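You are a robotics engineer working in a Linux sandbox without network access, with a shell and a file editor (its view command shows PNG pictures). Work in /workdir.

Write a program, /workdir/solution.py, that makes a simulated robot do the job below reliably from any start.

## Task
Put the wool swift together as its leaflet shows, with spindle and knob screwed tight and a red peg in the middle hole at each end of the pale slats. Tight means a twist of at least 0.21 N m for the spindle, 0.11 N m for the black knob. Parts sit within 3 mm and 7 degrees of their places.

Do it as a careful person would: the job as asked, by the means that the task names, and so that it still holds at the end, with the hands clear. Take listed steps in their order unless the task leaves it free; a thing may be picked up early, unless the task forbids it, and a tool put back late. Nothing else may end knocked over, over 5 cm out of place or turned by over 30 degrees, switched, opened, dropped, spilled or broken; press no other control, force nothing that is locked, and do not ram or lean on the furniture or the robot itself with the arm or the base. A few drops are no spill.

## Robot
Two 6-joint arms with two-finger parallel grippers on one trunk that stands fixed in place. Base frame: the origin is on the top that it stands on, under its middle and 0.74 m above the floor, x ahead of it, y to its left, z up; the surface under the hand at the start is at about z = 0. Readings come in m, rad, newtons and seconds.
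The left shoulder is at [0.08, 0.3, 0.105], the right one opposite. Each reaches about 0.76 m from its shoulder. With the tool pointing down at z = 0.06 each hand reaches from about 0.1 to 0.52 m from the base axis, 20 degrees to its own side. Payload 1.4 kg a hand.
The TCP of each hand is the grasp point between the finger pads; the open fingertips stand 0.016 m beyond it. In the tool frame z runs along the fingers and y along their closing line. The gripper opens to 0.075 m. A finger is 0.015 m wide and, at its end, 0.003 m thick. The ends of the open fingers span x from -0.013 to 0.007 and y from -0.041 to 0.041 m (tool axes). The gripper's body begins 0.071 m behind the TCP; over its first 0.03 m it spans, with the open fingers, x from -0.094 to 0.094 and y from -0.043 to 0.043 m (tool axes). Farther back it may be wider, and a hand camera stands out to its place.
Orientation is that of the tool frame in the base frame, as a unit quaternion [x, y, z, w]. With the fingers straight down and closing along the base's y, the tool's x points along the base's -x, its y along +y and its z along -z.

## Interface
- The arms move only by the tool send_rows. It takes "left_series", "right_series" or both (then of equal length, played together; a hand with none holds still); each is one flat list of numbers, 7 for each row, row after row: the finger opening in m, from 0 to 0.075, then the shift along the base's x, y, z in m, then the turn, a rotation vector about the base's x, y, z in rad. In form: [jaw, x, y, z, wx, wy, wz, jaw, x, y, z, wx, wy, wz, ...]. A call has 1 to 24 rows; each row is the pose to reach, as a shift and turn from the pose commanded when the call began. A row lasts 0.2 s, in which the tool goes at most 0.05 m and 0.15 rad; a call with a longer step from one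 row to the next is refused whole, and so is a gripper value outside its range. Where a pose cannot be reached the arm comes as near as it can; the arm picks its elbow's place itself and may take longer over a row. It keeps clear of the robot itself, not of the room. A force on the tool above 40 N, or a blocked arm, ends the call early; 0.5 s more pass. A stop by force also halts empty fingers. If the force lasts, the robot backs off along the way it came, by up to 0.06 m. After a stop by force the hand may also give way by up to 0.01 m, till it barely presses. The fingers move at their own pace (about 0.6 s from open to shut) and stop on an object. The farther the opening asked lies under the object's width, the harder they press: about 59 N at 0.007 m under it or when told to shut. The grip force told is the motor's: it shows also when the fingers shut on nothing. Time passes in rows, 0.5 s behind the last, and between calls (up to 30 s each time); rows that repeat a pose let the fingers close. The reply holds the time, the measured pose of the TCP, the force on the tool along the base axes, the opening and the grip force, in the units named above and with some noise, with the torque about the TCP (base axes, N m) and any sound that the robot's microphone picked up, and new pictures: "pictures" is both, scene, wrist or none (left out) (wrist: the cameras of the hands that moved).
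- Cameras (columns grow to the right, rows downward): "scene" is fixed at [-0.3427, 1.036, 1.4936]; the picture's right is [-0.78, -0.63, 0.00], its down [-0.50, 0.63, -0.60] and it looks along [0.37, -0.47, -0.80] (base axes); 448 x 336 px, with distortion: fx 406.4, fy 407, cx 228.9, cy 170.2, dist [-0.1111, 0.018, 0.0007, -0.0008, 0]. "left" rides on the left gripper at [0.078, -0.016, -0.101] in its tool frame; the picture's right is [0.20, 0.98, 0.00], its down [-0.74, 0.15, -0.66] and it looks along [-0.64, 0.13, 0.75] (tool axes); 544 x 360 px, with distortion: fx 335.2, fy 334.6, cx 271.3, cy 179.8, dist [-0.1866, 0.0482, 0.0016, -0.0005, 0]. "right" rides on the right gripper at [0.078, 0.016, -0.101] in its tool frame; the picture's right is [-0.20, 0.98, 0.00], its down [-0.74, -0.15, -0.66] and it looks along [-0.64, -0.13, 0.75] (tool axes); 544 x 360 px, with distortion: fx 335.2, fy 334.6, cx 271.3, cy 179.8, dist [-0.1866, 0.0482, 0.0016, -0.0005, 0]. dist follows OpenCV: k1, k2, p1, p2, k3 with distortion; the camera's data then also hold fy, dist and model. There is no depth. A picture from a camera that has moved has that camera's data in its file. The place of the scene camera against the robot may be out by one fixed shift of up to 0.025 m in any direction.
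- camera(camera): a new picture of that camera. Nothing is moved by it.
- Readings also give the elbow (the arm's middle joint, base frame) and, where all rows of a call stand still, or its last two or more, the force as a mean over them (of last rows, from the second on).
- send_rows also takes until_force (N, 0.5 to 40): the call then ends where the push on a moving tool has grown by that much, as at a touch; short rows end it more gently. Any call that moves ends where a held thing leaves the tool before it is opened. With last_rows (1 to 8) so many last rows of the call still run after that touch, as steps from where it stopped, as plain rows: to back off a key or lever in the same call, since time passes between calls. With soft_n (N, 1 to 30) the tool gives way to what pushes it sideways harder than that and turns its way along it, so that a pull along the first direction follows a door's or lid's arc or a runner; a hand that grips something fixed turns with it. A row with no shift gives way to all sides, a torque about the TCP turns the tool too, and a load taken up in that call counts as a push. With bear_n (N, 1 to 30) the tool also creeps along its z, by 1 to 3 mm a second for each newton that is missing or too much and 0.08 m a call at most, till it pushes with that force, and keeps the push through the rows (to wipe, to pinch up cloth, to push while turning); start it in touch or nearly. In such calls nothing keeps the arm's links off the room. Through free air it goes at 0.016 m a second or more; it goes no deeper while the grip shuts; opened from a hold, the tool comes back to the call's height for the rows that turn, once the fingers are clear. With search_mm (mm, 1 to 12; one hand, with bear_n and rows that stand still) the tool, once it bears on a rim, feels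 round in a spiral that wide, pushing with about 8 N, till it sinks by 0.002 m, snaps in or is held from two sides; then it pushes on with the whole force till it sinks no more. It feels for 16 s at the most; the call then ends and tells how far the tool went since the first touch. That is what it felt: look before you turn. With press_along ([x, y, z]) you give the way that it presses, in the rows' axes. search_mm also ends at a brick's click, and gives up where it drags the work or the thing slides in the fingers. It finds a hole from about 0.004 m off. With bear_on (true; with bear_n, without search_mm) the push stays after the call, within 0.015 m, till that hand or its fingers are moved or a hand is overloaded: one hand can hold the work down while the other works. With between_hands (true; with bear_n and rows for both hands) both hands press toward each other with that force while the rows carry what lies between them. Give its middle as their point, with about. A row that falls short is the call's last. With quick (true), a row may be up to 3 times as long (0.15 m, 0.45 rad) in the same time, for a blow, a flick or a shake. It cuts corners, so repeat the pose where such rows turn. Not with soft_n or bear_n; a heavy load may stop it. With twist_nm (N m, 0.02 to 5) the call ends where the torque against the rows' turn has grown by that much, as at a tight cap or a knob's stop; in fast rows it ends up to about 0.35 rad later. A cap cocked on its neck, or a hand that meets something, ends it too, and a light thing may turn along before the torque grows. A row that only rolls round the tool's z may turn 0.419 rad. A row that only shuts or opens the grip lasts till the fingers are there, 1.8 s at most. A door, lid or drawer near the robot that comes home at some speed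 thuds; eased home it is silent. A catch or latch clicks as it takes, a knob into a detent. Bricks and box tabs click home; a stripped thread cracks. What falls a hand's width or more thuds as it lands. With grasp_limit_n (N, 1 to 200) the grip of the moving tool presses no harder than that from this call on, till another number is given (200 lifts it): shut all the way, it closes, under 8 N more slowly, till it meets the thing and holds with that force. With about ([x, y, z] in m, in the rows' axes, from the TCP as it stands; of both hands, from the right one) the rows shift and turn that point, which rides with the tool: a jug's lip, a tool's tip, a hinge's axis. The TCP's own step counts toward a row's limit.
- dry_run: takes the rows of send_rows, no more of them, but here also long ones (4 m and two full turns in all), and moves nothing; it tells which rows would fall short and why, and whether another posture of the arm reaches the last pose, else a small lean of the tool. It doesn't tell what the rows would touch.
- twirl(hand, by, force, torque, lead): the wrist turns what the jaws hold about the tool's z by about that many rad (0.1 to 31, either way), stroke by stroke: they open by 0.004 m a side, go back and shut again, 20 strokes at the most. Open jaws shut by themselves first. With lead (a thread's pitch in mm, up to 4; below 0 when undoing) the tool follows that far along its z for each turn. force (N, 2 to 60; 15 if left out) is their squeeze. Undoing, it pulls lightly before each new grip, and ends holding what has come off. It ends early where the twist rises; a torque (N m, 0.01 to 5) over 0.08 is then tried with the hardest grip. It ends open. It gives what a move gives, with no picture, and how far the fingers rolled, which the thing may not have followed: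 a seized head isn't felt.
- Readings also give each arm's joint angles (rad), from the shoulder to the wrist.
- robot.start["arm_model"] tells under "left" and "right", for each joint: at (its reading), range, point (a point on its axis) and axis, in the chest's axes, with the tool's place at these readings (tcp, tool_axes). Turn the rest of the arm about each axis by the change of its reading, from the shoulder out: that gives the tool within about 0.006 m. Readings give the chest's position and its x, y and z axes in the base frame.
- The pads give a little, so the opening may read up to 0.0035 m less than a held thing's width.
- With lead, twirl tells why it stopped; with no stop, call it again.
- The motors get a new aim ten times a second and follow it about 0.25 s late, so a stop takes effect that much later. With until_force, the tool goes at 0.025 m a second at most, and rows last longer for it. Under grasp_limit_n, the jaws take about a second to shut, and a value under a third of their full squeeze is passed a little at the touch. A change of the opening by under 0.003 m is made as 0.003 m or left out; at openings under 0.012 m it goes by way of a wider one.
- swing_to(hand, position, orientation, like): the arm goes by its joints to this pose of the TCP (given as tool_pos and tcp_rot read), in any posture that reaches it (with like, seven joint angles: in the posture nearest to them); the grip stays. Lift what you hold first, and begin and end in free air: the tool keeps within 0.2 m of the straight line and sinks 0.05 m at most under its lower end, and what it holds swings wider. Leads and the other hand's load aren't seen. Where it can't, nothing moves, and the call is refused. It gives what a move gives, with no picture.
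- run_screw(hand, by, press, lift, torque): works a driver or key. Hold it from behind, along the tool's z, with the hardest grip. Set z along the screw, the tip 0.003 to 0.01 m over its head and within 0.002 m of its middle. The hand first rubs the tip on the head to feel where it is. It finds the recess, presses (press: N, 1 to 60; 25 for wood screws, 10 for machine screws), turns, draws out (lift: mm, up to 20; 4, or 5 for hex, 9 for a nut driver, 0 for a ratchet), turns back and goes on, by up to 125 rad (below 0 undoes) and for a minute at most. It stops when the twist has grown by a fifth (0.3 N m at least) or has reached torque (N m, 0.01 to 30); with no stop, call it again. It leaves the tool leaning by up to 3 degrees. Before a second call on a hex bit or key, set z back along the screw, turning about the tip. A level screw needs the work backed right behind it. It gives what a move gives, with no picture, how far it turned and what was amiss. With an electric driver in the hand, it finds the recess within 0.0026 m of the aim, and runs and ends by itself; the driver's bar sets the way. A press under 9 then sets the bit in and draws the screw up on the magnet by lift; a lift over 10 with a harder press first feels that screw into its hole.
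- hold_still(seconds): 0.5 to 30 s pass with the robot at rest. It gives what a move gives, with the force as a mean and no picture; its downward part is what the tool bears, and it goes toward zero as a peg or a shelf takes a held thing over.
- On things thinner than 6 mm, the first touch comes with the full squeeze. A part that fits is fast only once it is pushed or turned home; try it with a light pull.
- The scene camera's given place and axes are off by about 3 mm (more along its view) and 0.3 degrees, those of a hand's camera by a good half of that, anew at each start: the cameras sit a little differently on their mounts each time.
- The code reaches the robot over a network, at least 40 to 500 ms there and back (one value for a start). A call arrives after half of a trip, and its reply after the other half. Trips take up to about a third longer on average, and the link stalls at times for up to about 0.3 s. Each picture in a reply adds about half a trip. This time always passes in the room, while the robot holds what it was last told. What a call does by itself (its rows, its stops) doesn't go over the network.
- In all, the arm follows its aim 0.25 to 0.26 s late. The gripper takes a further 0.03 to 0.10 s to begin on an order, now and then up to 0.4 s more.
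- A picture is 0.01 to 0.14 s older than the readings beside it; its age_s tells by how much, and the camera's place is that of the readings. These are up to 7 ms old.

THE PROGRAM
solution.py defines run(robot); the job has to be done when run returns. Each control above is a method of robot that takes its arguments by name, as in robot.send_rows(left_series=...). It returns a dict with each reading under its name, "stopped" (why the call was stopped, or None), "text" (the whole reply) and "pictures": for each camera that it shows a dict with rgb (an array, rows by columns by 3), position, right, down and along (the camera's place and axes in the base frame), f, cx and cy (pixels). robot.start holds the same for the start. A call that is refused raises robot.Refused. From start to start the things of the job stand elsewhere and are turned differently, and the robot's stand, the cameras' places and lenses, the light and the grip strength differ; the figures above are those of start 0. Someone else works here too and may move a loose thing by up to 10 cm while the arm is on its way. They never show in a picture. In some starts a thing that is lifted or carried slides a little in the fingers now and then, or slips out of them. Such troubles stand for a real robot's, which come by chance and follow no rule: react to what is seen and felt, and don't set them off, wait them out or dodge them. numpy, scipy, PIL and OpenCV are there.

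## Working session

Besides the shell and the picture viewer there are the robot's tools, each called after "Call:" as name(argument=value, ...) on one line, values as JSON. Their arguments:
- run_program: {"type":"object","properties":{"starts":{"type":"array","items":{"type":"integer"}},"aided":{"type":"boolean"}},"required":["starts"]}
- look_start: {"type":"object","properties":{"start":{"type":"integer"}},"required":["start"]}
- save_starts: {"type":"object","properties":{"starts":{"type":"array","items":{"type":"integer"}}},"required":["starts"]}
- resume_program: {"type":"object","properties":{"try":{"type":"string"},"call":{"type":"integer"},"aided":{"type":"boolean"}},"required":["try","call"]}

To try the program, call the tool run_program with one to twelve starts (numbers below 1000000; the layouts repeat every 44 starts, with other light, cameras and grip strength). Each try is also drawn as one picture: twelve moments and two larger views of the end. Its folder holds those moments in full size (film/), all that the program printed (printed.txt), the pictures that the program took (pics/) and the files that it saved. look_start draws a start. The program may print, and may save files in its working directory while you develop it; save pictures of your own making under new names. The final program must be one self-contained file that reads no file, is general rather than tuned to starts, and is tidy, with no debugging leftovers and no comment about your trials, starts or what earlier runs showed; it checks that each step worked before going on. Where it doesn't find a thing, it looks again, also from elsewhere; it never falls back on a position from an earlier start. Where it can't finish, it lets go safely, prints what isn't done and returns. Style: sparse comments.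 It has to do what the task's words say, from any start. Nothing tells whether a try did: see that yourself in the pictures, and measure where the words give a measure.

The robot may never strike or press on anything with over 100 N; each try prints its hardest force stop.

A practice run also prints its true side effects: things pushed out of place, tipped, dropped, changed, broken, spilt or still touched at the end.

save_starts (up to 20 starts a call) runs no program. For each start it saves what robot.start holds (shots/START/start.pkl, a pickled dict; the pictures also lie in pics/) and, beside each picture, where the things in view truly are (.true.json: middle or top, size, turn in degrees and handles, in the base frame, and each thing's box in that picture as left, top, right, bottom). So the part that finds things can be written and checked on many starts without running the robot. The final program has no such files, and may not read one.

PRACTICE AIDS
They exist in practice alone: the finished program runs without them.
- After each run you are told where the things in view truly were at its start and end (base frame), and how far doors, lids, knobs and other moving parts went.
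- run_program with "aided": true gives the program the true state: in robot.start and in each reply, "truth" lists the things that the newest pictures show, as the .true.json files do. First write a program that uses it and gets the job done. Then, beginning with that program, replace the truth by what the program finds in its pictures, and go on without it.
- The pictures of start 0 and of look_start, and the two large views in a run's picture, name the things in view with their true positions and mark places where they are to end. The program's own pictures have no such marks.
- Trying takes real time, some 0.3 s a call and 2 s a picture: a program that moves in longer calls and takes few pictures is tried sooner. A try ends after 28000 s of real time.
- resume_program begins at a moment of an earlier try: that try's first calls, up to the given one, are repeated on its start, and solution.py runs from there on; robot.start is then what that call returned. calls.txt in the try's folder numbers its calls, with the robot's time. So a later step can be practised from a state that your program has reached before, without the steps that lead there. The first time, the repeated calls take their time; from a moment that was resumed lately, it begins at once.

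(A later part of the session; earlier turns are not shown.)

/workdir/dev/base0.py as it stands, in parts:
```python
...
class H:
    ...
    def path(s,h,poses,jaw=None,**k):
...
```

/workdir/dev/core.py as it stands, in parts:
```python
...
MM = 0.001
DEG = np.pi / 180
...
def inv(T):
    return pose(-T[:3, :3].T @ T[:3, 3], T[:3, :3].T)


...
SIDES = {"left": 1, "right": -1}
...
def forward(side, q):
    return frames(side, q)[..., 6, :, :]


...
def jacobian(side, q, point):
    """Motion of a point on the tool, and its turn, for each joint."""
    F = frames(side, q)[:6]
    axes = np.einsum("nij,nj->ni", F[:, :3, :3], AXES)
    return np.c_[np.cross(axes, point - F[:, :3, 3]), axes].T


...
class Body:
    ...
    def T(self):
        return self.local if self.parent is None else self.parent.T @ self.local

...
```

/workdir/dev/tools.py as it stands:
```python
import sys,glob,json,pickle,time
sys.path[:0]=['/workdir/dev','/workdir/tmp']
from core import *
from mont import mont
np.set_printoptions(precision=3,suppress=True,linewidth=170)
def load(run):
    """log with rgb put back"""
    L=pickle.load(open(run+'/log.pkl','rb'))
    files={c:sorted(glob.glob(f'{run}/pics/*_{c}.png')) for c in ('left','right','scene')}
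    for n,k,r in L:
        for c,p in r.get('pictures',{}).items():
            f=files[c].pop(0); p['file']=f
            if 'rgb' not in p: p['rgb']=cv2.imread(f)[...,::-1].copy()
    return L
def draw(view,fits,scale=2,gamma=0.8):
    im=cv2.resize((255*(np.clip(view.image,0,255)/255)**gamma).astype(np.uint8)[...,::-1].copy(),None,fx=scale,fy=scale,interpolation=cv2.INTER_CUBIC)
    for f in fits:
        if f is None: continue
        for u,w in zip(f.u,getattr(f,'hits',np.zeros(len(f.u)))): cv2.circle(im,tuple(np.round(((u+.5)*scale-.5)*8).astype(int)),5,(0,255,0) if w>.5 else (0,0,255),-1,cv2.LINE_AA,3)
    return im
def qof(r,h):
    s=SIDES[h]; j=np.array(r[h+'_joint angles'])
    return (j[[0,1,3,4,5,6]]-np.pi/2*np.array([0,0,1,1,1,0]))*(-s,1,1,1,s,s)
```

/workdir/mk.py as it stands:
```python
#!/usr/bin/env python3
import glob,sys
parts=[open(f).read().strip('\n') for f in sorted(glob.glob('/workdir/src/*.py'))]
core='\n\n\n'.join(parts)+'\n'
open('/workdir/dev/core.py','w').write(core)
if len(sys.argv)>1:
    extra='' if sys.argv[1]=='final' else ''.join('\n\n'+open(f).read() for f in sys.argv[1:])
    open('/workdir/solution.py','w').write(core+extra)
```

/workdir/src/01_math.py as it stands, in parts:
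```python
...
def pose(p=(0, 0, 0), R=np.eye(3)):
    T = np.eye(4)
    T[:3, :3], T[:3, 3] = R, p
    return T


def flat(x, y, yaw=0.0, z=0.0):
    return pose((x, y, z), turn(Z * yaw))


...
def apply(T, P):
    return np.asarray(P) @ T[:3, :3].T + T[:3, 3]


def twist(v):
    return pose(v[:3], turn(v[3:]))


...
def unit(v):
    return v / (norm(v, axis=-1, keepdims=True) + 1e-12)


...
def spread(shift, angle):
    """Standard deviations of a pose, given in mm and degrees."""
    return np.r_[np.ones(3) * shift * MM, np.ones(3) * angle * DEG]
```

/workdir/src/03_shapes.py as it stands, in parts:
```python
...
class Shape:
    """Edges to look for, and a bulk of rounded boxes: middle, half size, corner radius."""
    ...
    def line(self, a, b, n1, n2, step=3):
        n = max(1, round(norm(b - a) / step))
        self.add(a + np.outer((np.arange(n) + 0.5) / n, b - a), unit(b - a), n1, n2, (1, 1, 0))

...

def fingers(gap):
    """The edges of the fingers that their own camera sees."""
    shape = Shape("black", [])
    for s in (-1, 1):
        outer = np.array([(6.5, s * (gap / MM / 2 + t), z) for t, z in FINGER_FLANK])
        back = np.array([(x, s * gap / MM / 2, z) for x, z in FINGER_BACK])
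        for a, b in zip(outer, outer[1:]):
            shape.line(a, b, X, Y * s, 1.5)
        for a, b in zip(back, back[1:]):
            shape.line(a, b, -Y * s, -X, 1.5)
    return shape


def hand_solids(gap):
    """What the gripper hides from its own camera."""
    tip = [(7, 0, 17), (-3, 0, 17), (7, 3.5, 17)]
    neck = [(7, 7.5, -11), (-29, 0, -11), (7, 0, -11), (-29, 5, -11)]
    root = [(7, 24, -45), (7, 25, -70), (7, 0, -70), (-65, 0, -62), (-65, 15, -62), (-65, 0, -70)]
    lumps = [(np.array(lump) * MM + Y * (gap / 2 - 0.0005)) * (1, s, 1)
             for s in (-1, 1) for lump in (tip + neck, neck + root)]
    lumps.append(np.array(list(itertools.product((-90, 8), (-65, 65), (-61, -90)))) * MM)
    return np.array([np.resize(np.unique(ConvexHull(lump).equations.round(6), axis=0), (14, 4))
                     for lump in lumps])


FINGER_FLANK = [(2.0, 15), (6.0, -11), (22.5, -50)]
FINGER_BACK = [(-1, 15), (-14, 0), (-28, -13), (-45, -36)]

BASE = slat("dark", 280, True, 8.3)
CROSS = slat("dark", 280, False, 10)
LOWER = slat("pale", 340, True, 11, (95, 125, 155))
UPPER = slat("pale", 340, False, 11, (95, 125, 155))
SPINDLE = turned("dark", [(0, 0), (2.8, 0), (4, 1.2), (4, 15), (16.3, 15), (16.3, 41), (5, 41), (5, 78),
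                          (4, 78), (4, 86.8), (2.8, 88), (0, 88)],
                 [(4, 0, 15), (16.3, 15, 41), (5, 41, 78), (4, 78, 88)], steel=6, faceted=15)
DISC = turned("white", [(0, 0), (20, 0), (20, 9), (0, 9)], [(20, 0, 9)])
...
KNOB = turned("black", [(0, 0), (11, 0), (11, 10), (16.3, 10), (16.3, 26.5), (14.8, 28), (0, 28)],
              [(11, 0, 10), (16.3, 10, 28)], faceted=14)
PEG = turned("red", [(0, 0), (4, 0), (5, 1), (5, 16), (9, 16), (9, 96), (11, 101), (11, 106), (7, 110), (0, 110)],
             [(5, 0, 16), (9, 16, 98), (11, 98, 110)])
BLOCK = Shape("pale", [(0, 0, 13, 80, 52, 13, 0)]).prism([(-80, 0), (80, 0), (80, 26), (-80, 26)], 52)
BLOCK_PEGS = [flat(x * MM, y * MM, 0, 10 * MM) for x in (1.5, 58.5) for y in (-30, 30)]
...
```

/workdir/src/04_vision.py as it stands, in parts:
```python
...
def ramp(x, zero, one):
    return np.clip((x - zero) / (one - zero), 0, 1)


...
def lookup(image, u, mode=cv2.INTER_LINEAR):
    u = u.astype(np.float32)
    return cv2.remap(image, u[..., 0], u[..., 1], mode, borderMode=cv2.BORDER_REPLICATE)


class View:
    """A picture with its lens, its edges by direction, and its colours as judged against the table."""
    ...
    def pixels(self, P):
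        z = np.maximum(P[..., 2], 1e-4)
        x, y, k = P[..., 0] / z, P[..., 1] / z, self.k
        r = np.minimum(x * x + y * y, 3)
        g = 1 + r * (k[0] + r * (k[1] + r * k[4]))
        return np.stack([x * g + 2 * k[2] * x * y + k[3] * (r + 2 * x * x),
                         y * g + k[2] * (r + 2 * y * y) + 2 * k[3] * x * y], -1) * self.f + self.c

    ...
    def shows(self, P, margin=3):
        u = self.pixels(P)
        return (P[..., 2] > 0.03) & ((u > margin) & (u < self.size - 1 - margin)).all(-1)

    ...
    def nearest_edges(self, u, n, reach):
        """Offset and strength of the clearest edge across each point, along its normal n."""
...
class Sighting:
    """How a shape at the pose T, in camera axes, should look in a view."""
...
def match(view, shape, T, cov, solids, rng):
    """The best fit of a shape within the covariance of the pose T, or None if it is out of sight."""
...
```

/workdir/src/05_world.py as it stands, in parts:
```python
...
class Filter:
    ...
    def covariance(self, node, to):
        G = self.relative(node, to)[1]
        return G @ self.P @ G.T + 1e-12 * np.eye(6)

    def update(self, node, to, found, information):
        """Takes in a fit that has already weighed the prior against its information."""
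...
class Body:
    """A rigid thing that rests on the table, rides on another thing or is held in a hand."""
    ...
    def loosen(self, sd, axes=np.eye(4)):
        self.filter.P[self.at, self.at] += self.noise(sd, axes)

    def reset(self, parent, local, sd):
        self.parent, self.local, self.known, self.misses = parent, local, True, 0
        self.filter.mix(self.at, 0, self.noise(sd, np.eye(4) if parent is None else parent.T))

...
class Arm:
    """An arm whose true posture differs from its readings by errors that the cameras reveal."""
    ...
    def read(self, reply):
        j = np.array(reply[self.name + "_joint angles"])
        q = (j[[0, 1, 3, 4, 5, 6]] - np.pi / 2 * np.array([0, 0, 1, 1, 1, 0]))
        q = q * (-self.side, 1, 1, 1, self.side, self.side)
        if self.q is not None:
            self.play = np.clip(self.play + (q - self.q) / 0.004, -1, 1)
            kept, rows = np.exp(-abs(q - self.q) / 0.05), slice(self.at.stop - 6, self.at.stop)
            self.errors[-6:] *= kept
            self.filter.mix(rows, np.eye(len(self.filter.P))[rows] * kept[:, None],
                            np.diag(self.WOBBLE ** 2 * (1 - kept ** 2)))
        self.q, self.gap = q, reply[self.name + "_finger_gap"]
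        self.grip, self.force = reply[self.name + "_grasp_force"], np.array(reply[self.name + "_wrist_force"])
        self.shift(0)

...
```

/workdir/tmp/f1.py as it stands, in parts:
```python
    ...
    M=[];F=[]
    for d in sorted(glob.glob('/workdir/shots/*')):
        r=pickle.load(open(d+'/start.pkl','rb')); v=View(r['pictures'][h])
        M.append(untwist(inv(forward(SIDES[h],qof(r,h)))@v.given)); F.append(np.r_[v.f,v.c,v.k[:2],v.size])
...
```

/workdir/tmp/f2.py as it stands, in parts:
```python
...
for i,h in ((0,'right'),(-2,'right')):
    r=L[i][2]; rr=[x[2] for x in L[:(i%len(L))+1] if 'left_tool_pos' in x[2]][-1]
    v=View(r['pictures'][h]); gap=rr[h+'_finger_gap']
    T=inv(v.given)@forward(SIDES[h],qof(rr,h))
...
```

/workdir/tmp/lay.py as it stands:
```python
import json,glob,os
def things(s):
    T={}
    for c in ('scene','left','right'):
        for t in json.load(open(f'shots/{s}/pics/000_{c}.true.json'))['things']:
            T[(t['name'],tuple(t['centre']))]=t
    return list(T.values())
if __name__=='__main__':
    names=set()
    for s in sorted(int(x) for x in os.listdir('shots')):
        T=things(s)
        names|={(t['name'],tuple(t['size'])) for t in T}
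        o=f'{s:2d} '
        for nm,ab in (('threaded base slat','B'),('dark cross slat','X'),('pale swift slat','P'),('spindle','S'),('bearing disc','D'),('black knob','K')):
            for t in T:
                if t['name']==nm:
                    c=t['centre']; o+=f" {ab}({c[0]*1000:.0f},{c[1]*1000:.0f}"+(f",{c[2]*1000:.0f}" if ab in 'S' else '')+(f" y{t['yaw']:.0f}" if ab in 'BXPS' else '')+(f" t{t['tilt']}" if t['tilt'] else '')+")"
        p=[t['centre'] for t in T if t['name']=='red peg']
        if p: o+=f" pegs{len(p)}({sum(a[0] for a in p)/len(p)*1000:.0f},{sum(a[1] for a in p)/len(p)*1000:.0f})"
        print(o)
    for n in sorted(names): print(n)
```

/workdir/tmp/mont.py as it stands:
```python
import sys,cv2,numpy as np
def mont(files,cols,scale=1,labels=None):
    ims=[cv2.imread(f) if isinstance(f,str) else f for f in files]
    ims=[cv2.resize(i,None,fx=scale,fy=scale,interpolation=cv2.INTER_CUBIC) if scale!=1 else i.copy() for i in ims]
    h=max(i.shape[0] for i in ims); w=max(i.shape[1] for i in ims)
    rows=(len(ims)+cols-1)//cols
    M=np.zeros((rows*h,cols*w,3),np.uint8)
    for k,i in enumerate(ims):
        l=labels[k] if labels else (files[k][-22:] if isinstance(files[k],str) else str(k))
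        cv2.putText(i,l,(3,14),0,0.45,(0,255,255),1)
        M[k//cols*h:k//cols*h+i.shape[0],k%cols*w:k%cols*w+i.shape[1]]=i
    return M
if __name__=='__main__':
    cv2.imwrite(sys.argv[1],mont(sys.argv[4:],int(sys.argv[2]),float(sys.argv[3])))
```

View /workdir/tmp/a.png

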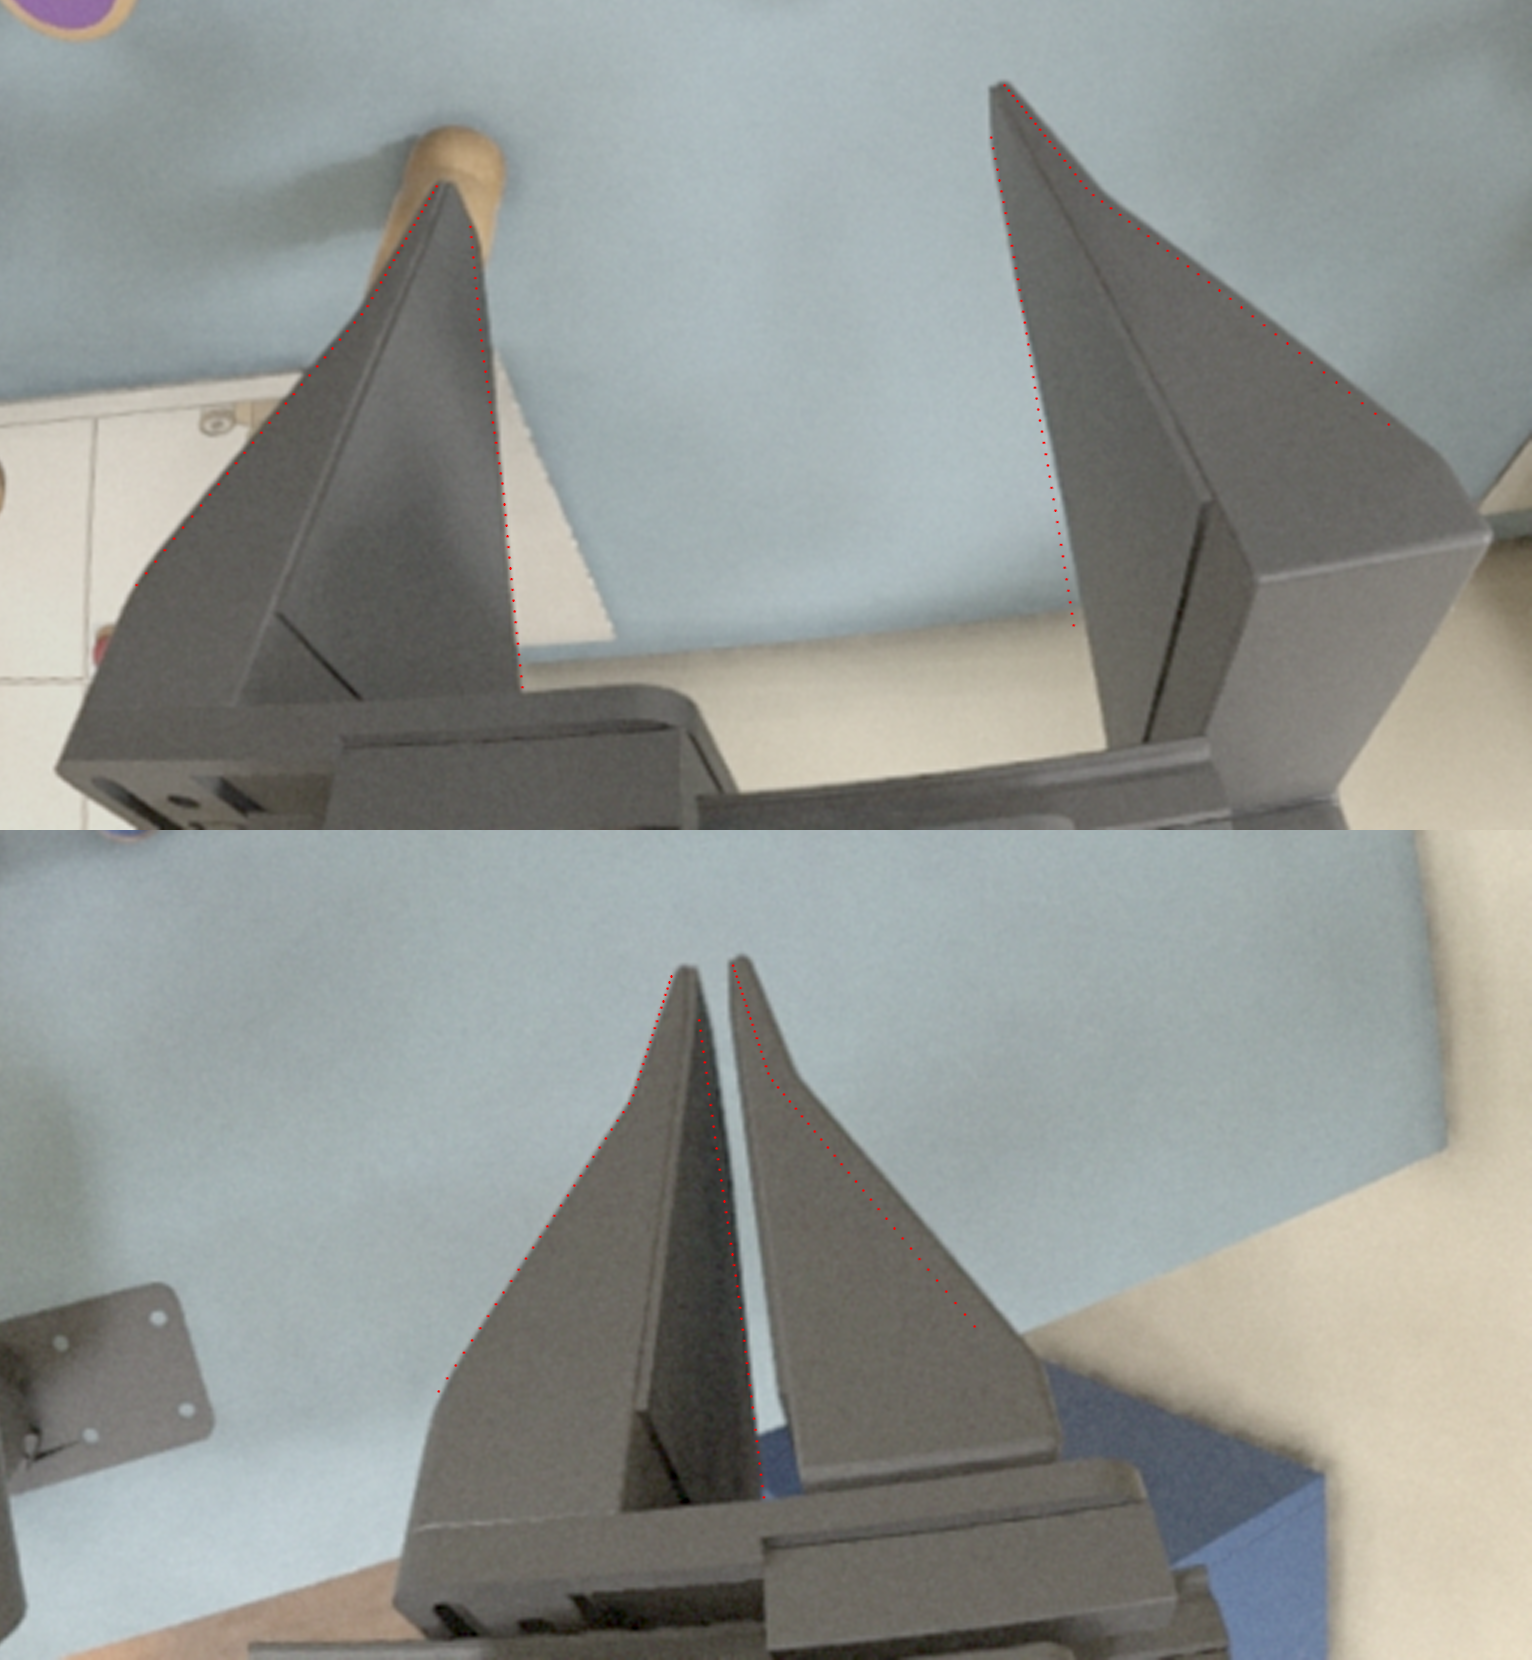

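```bash
cd /workdir && cat > tmp/f3.py <<'E'
import sys; sys.path.insert(0,'/workdir/dev')
from tools import *
names='xf o t1 t2 z2 t3 zt bk zk b3 k'.split()
p0=np.array([6.5,1.5,3,7,-11,22,16,-14,0,-45,1.0]); sd=np.array([3,3,3,3,5,5,1,10,5,10,1e-4])
def model(p,gap):
    xf,o,t1,t2,z2,t3,zt,bk,zk,b3,k=p; rows=[]
    for s in (-1,1):
        def L(a,b,n,tag,lo=.08,hi=.92):
            a=np.array(a,float);b=np.array(b,float)
            for c in (a,b): c[1]=s*(c[1]+k*gap*500)
            for t in np.linspace(lo,hi,n): rows.append([*(a+(b-a)*t)*MM,*unit(b-a),tag,s])
        L((xf,t1,zt),(xf,t2,z2),14,0); L((xf,t2,z2),(xf,t3,-45),20,1)
        L((bk,o,zk),(b3,o,-30),24,2); L((xf,o,zt),(xf,o,-35),20,3)
        L((xf,o,zt),(xf,t1,zt),2,4,.4,.6)
    return np.array(rows)
data=[]
def add(key,h,pic,rr):
    v=View(pic); T=inv(v.given)@forward(SIDES[h],qof(rr,h)); gap=rr[h+'_finger_gap']
    v.image=v.rgb.astype(np.float32)*(140/np.median(v.rgb[:100])); data.append((key,h,v,T,gap))
for d in sorted(glob.glob('/workdir/shots/*')):
    r=pickle.load(open(d+'/start.pkl','rb'))
    for h in SIDES: add((d.split('/')[-1],h),h,r['pictures'][h],r)
for d in sorted(glob.glob('/workdir/runs/010_*')):
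    L=load(d)
    for i,h in ((-2,'right'),(-3,'left')):
        rr=[x[2] for x in L[:i] if 'left_tool_pos' in x[2]][-1]; add((d.split('start')[-1],h),h,L[i][2]['pictures'][h],rr)
keys=sorted({d[0] for d in data}); Tn={h:pose(np.mean([d[3][:3,3] for d in data if d[1]==h],0),Rotation.from_matrix([d[3][:3,:3] for d in data if d[1]==h]).mean().as_matrix()) for h in SIDES}
X_={k:np.zeros(6) for k in keys}; p=p0.copy(); n=len(p); ms=spread(1.5,0.25)
for reach in (9,7,5,4,3,2,2,2):
    N=n+6*len(keys); H=np.zeros((N,N)); b=np.zeros(N); R=[]
    for key,h,v,_,gap in data:
        M=model(p,gap); C=inv(Tn[h])@twist(X_[key]); T=inv(C)
        inner=(C[1,3]-M[:,1])*M[:,7]<0
        ok=np.where(M[:,6]==2,inner,np.where(M[:,6]==3,~inner,True))
        u=v.pixels(apply(T,M[:,:3])); nn=unit(v.pixels(apply(T,M[:,:3]+M[:,3:6]*1e-5))-u)[:,::-1]*(1,-1)
        dd,g=v.nearest_edges(u,nn,reach); w=ok*ramp(g,4,25)*np.clip(1-(dd/reach/1.1)**2,0,1)**2/0.5**2
        A=[((v.pixels(apply(T,model(p+e*1e-3,gap)[:,:3]))-u)*nn).sum(1)*1e3 for e in np.eye(n)]
        A+=[((v.pixels(apply(inv(C@twist(e*1e-6)),M[:,:3]))-u)*nn).sum(1)*1e6 for e in np.eye(6)]
        A=np.array(A).T; ix=np.r_[:n,n+6*keys.index(key):n+6*keys.index(key)+6]
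        H[np.ix_(ix,ix)]+=A.T@(A*w[:,None]); b[ix]+=A.T@(w*dd); R.append(np.c_[dd,w,M[:,6],np.full(len(M),gap),M[:,7]*SIDES[h]][ok])
    pr=1/np.r_[sd,np.tile(ms,len(keys))]**2; x=np.linalg.solve(H+np.diag(pr),b-pr*np.r_[p-p0,np.concatenate([X_[k] for k in keys])])
    p+=x[:n]
    for i,k in enumerate(keys): X_[k]+=x[n+6*i:n+6*i+6]
    R=np.vstack(R); print(reach,np.sqrt((R[:,0]**2*R[:,1]).sum()/R[:,1].sum()).round(3),R[:,1].mean().round(2))
print(dict(zip(names,p.round(2).tolist())))
for h in SIDES:
    E=np.array([X_[k] for k in keys if k[1]==h])*1000; print(h,E.mean(0),E.std(0))
for t in range(5):
    print(t,[ (np.average(R[m,0],weights=R[m,1]+1e-9).round(2).item(),R[m,1].mean().round(1).item()) for big in (0,1) for s in (-1,1) for m in [(R[:,2]==t)&((R[:,3]>.03)==big)&(R[:,4]==s)] if m.any()])
E
python3 tmp/f3.py
```

```text
9 2.775 3.05
7 0.728 3.78
5 0.477 3.79
4 0.42 3.77
3 0.376 3.73
2 0.312 3.63
2 0.299 3.64
2 0.294 3.65
{'xf': 6.23, 'o': 1.06, 't1': 2.8, 't2': 7.6, 'z2': -11.67, 't3': 21.47, 'zt': 15.63, 'bk': -21.49, 'zk': 1.37, 'b3': -42.54, 'k': 1.0}
left [-0.131  0.075  0.129  2.203  1.905 -0.542] [0.889 1.052 2.186 3.478 2.508 2.747]
right [ 0.052 -0.122 -0.142  2.773 -0.008  0.842] [1.075 0.88  2.221 2.717 2.124 2.582]
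0 [(0.04, 3.9), (0.02, 4.0), (-0.02, 3.8), (-0.01, 3.8)]
1 [(-0.0, 4.0), (-0.02, 3.9), (0.01, 3.7), (0.02, 3.8)]
2 [(-0.08, 3.4), (0.01, 3.5), (0.0, 3.8)]
3 [(0.01, 1.9)]
4 [(0.06, 3.9), (-0.01, 4.0), (-0.03, 3.7), (-0.08, 3.6)]
```

```bash
cd /workdir && python3 - <<'E'
p='src/03_shapes.py'
s=open(p).read()
a=s.index('def fingers'); b=s.index('def hand_solids')
s=s[:a]+'''def fingers(gap):
    """The edges of the fingers that their own camera sees."""
    shape = Shape("black", [])
    for s in (-1, 1):
        pad, tip, neck, root, knee, heel = (np.array(
            [(6.23, 1.7, 15.63), (6.23, 2.8, 15.63), (6.23, 7.6, -11.67), (6.23, 21.47, -45),
             (-23, 1.06, -1), (-42.54, 1.06, -30)]) + Y * gap / MM / 2) * (1, s, 1)
        shape.line(pad, (pad + tip) / 2, X, Z, 0.2)
        shape.line(tip + 0.06 * (neck - tip), neck, X, Y * s, 1.5)
        shape.line(neck, root, X, Y * s, 1.5)
        shape.line(knee, heel, -Y * s, -X, 1.5)
    return shape


'''+s[b:]
s=s.replace('''FINGER_FLANK = [(2.0, 15), (6.0, -11), (22.5, -50)]
FINGER_BACK = [(-1, 15), (-14, 0), (-28, -13), (-45, -36)]

''','')
s=s.replace('''    tip = [(7, 0, 17), (-3, 0, 17), (7, 3.5, 17)]
    neck = [(7, 7.5, -11), (-29, 0, -11), (7, 0, -11), (-29, 5, -11)]
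    root = [(7, 24, -45), (7, 25, -70), (7, 0, -70), (-65, 0, -62), (-65, 15, -62), (-65, 0, -70)]
    lumps = [(np.array(lump) * MM + Y * (gap / 2 - 0.0005)) * (1, s, 1)''','''    tip = [(7, 0, 17), (-5, 0, 17), (7, 3.7, 17)]
    neck = [(7, 8.4, -11), (-31, 0, -11), (7, 0, -11), (-31, 5, -11)]
    root = [(7, 24.5, -50), (7, 25, -70), (7, 0, -70), (-65, 0, -62), (-65, 15, -62), (-65, 0, -70)]
    lumps = [(np.array(lump) * MM + Y * gap / 2) * (1, s, 1)''')
open(p,'w').write(s)
p='src/05_world.py'
s=open(p).read()
s=s.replace('''        if self.q is not None:
            self.play''','''        p = forward(self.side, q)[:3, 3]
        J = jacobian(self.side, q, p)[:3]
        q += J.T @ np.linalg.solve(J @ J.T + 0.01 * np.eye(3), reply[self.name + "_tool_pos"] - p)
        if self.q is not None:
            self.play''')
s+='''

FREE = 10.0
ON_TABLE = np.array([0.02, 0.02, 0.0001, 0.001, 0.001, 0.1])


class World(Filter):
    """The arms and the things on the table, kept up to date from the hand cameras."""

    def __init__(self, start):
        super().__init__()
        self.rng = np.random.default_rng(0)
        self.arms = [Arm(self, name) for name in SIDES]
        self.base, self.cross = Body(self, "base slat", BASE), Body(self, "cross slat", CROSS)
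        self.lower, self.upper = Body(self, "lower pale slat", LOWER), Body(self, "upper pale slat", UPPER)
        self.spindle, self.knob = Body(self, "spindle", SPINDLE), Body(self, "knob", KNOB)
        self.discs = [Body(self, "disc", DISC) for _ in range(2)]
        self.pegs = [Body(self, "peg", PEG) for _ in range(4)]
        self.block = Body(self, "block", BLOCK)
        self.read(start)
        for arm in self.arms:
            mount = inv(forward(arm.side, arm.q)) @ View(start["pictures"][arm.name]).given
            arm.camera.reset(arm, mount, np.zeros(6))
            arm.camera.loosen(np.r_[1.1 * MM, 1.1 * MM, 2.2 * MM, np.ones(3) * 0.2 * DEG], arm.camera.T)

    def read(self, reply):
        for arm in self.arms:
            arm.read(reply)

    def bodies(self):
        return [node for node in self.nodes if isinstance(node, Body) and node.shape and node.known]

    def hiders(self, view, but=None):
        """The solids that may hide something in a view, in its camera's axes."""
        return np.vstack([view.hand] + [body.shape.solids @ inv(body.T) @ view.T
                                        for body in self.bodies() if body is not but])

    def develop(self, arm, picture):
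        view = View(picture)
        view.arm, view.T, view.hand = arm, arm.camera.T, hand_solids(arm.gap) @ arm.camera.local
        view.develop(view.T, self.hiders(view))
        return view

    def gauge(self, view):
        """Places the camera on the hand by the outline of its empty fingers."""
        arm, camera = view.arm, view.arm.camera
        fit = match(view, fingers(arm.gap), inv(camera.local), self.covariance(arm, camera),
                    view.hand[:0], self.rng)
        if fit and fit.support > 0.7:
            self.update(arm, camera, fit.T, fit.information)
            view.T, view.hand = camera.T, hand_solids(arm.gap) @ camera.local
        return fit

    def observe(self, view):
        """Fits all known things that the view should show, the plainest first; returns the good fits."""
        camera, waiting, seen = view.arm.camera, [], {}
        view.T, view.fits = camera.T, {}
        for body in self.bodies():
            T = inv(view.T) @ body.T
            if view.shows(apply(T, body.shape.balls[:, :3]), -20).any():
                waiting.append((Sighting(view, body.shape, T, view.hand).count, body))
        for _, body in sorted(waiting, key=lambda entry: -entry[0]):
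            fit = match(view, body.shape, inv(view.T) @ body.T, self.covariance(body, camera),
                        self.hiders(view, body), self.rng)
            view.fits[body] = fit
            if fit and fit.support > 0.55 and fit.tint > 0.4 and fit.surprise < 40:
                self.update(body, camera, fit.T, fit.information)
                view.T, seen[body] = camera.T, fit
                body.misses, body.sightings = 0, body.sightings + 1
            elif fit and fit.share > 0.3:
                body.misses += 1
        return seen
'''
open(p,'w').write(s)
E
./mk.py; cat > tmp/s1.py <<'E'
import sys; sys.path.insert(0,'/workdir/dev')
from tools import *
import os; os.chdir('/workdir')
from lay import things
def init(w,s):
    discs=list(w.discs); pegs=[]
    for t in things(s):
        c=np.array(t['centre']); y=t['yaw']*DEG if t.get('yaw') is not None else 0; n=t['name']; b=None
        if n=='threaded base slat': b=w.base
        if n=='dark cross slat': b=w.cross
        if n=='pale swift slat': b=w.upper if t['tilt'] else w.lower
        if n=='bearing disc' and discs: b=discs.pop()
        if n=='black knob': b=w.knob
        if n=='red peg': pegs.append((c,y))
        if b: b.reset(None,flat(*c[:2],y),ON_TABLE*(.05,.05,1,1,1,.1))
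    if len(pegs)==4:
        y=pegs[0][1]-np.pi/2; c=np.mean([p[0] for p in pegs],0)
        w.block.reset(None,flat(*c[:2],y)@flat(-0.03,0),ON_TABLE*(.1,.1,1,1,1,.1))
        for p,T in zip(w.pegs,BLOCK_PEGS): p.reset(w.block,T,spread(0.3,0.5))
def replay(run,s):
    L=load(run); w=World(L[0][2]); init(w,s); V=[]
    for n,k,r in L:
        if 'left_tool_pos' in r: w.read(r)
        for a in w.arms:
            if a.name in r['pictures']:
                t0=time.time(); v=w.develop(a,r['pictures'][a.name]); t1=time.time()
                g=w.gauge(v) if len(V)<4 else None
                t2=time.time()
                if n!='start': v.seen=w.observe(v)
                else: v.seen={}; v.fits={}
                v.g=g; v.t=(t1-t0,t2-t1,time.time()-t2); V.append(v)
    return w,V
if __name__=='__main__':
  for s in sys.argv[1:]:
    w,V=replay(f'runs/010_start{s}',int(s))
    for v in V: print(v.arm.name[0],np.round(v.t,2),f'g{v.g.support:.2f}' if v.g else '',' '.join(f"{'' if b in v.seen else '!'}{b.name[:3]}:{f.count},{f.support:.2f},{f.tint:.2f},{f.surprise:.0f}" for b,f in v.fits.items() if f))
    for a in w.arms: print(a.errors[:12]*1000)
    cv2.imwrite('tmp/a.png',mont([draw(v,v.fits.values(),1.4) for v in V[2:10]],2))
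E
python3 tmp/s1.py 3
```

```text
l [0.13 0.06 0.  ] g0.97 
r [0.09 0.06 0.  ] g0.91 
l [0.09 0.03 0.21] g0.97 upp:360,0.93,0.94,3 low:338,0.80,0.83,10 cro:60,0.87,0.82,26
r [0.09 0.03 0.24] g0.94 low:431,0.95,0.62,7 cro:355,0.96,0.44,31 bas:215,0.89,0.81,8 upp:135,0.88,0.54,6
l [0.1  0.   0.15]  low:389,0.92,0.92,1 !cro:315,0.32,0.43,12 upp:220,0.85,0.90,5
r [0.09 0.   0.18]  !bas:276,0.98,0.60,61 dis:109,0.80,0.97,10 kno:35,0.94,1.00,18
l [0.1  0.   0.16]  bas:324,0.96,0.71,3 cro:207,0.99,0.90,1 low:184,0.61,0.78,17
r [0.09 0.   0.25]  blo:170,0.93,0.73,32 !peg:101,0.93,0.39,2 dis:100,0.85,0.90,5 !peg:90,0.97,0.33,2 !bas:65,0.74,0.18,11 !peg:69,0.99,0.30,2 !kno:52,0.42,0.88,3
l [0.1  0.   0.13]  bas:361,0.95,0.72,9 dis:111,0.89,0.99,1 cro:82,0.88,0.62,3
r [0.09 0.   0.18]  blo:174,0.89,0.62,20 dis:105,0.96,1.00,3 !peg:87,0.91,0.17,0 kno:50,0.72,1.00,8
l [0.09 0.   0.34]  blo:280,0.93,0.76,4 bas:147,0.94,0.74,4 peg:107,0.92,0.77,1 peg:102,1.00,0.80,1 peg:94,1.00,0.82,1 peg:59,0.98,0.81,0 dis:111,0.85,0.98,3 dis:81,0.98,0.82,1 kno:48,0.65,1.00,0
r [0.09 0.   0.06]  dis:96,0.81,0.90,2
[ -6.718  -0.88   -0.825   3.136 -16.055   0.675  13.075  10.757 -15.517 -21.116  -1.777  37.707]
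[-20.999   2.1    -2.541  -0.905 -12.164  -0.549 -10.621  19.631 -26.289 -66.768   5.657  27.113]
```

View /workdir/tmp/a.png

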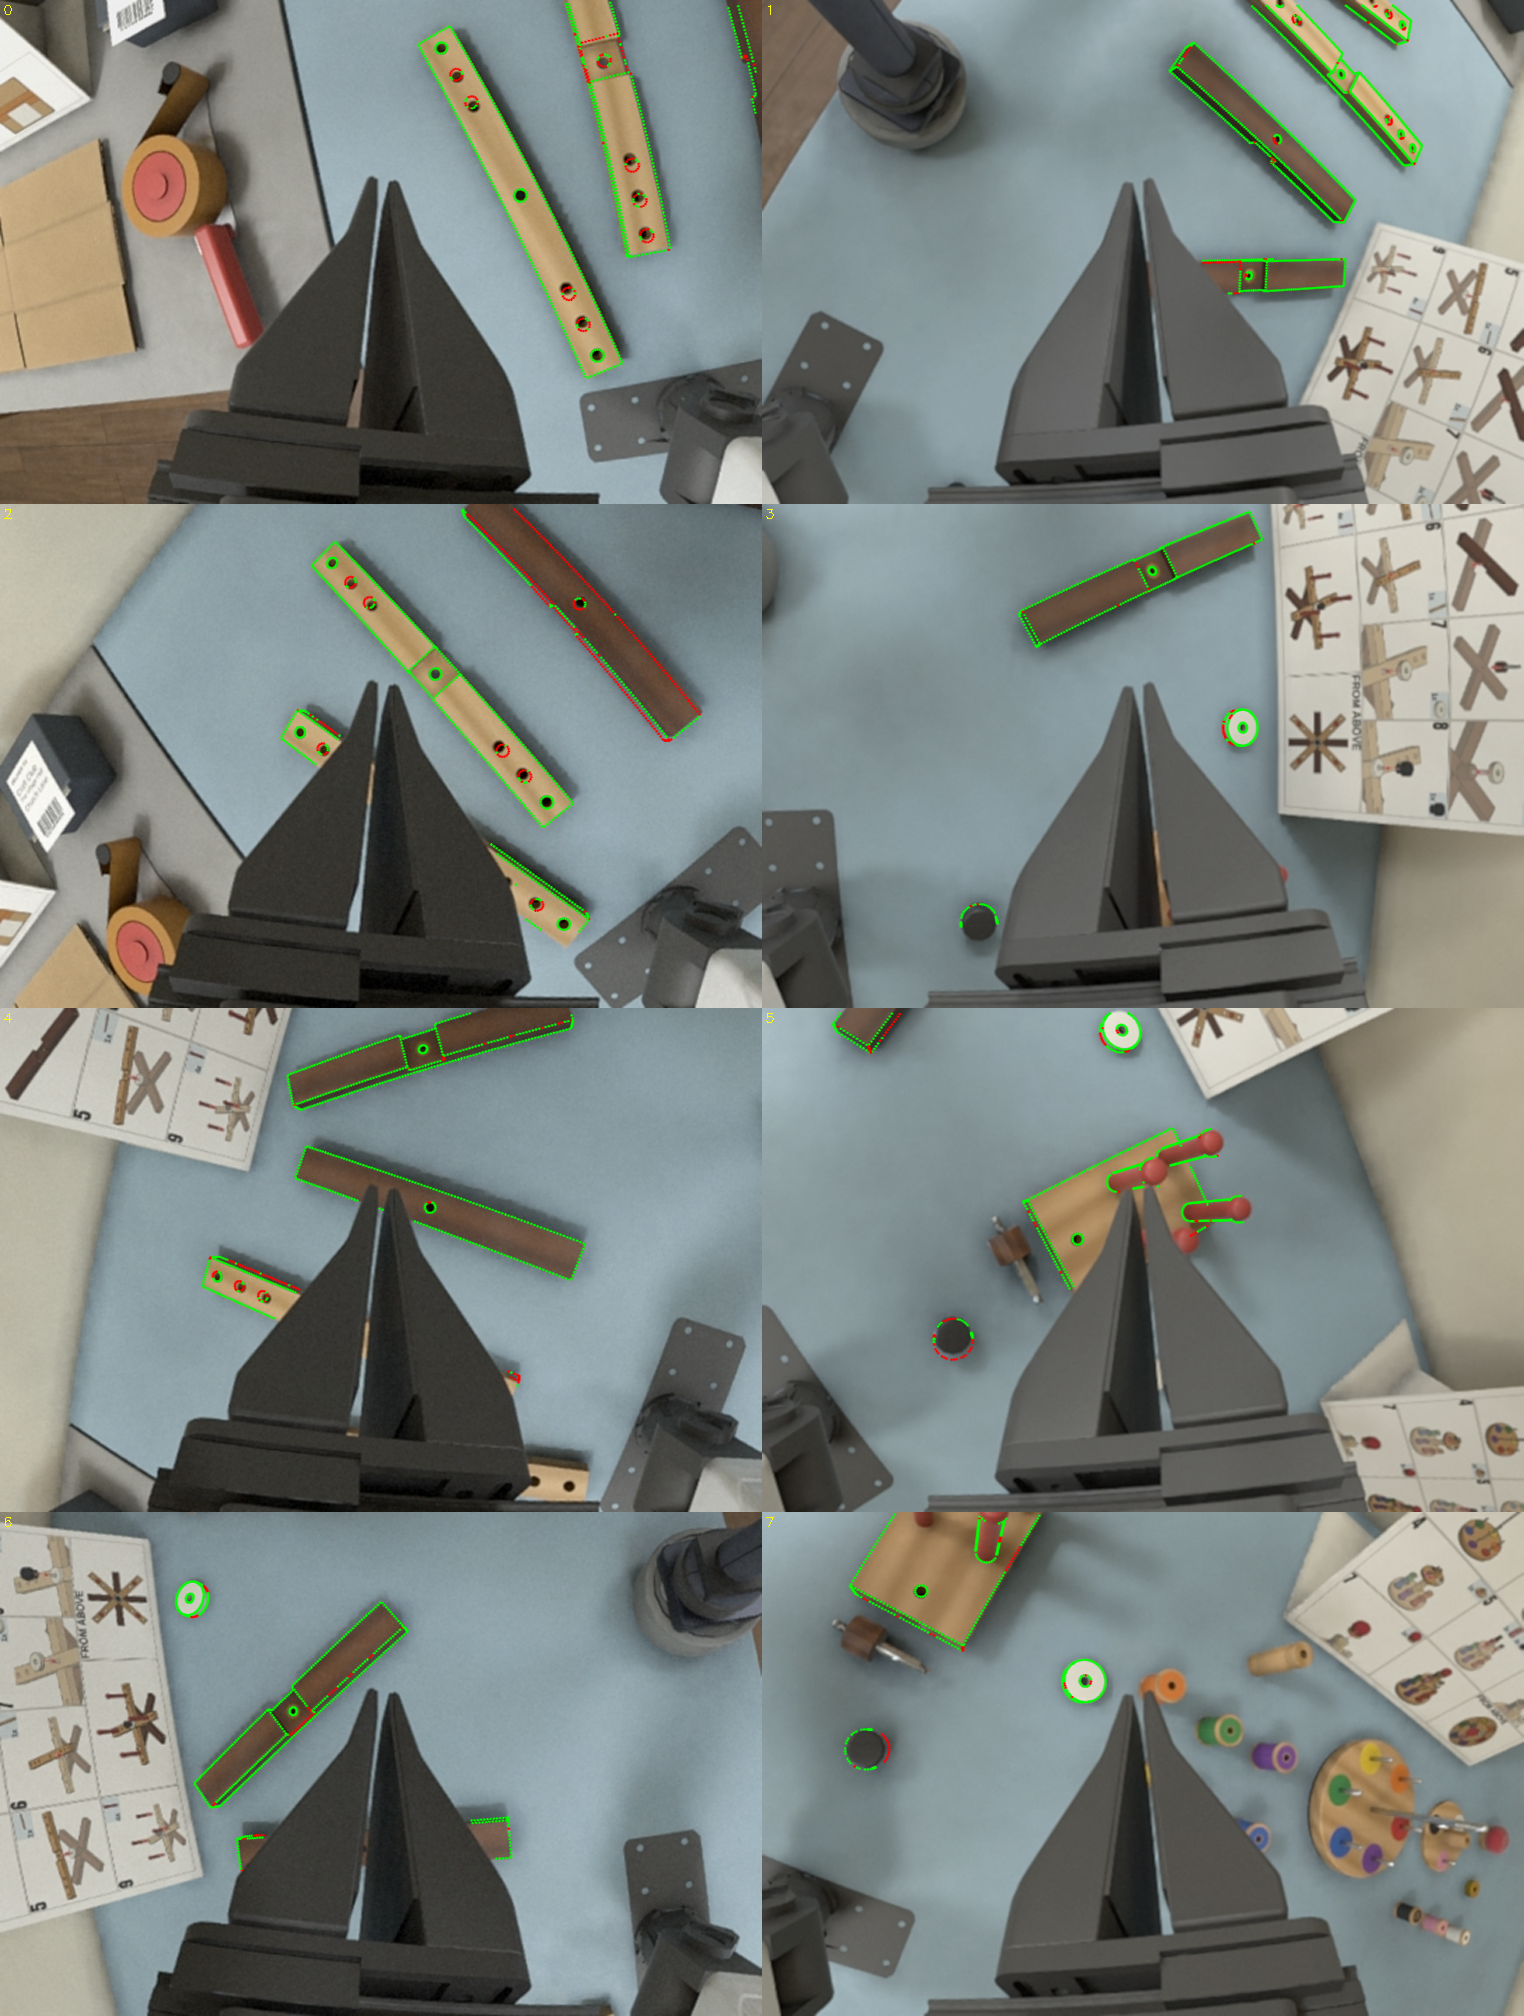

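```bash
cd /workdir && python3 - <<'E'
import sys,os,collections; sys.path.insert(0,'tmp')
from lay import things
D=collections.defaultdict(lambda:collections.defaultdict(set))
for s in sorted(int(x) for x in os.listdir('shots')):
    for t in things(s): D[t['name']][tuple(t['size'])].add(s)
for n in ('threaded base slat','dark cross slat','pale swift slat','spindle','bearing disc','black knob','red peg'):
    for k,v in D[n].items(): print(n,k,sorted(v) if len(D[n])>1 else len(v))
print(things(3)[0])
E
```

```text
threaded base slat (0.28, 0.034, 0.018) 44
dark cross slat (0.28, 0.034, 0.018) 44
pale swift slat (0.34, 0.034, 0.018) 44
spindle (0.032, 0.032, 0.088) 43
bearing disc (0.04, 0.04, 0.009) 44
black knob (0.032, 0.032, 0.028) 43
red peg (0.022, 0.022, 0.11) 44
{'name': 'threaded base slat', 'centre': [0.387, 0.028, 0.009], 'size': [0.28, 0.034, 0.018], 'yaw': 30.0, 'tilt': 0, 'foot_top_z': [0.0, 0.018]}
```

```bash
cd /workdir && cat > tmp/s2.py <<'E'
from s1 import *
ims=[]
for s in (3,9,20,27,38):
    w,V=replay(f'runs/010_start{s}',s)
    best=max(((f.count,v,f) for v in V for b,f in v.seen.items() if b is w.upper),key=lambda e:e[0])
    _,v,f=best
    g=np.stack(np.meshgrid(np.arange(-180,180,0.25),np.arange(-20,20,0.25),[18]),-1)[:,:,0]*MM
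    im=lookup(v.rgb,v.pixels(apply(f.T,g)),cv2.INTER_CUBIC)[...,::-1].copy()
    for x in (95,125,155,170):
        for sg in (-1,1): cv2.line(im,(int((180+sg*x)*4),0),(int((180+sg*x)*4),50),(0,255,0))
    ims.append(im)
    if s==3:
        ex=[draw(V[7],V[7].fits.values(),6)[450:1130,1500:2220],draw(V[10],V[10].fits.values(),6)[200:880,0:720]]
cv2.imwrite('tmp/a.png',np.vstack(ims+[np.hstack(ex)]))
E
cd tmp && python3 s2.py
```

```text
(no output)
```

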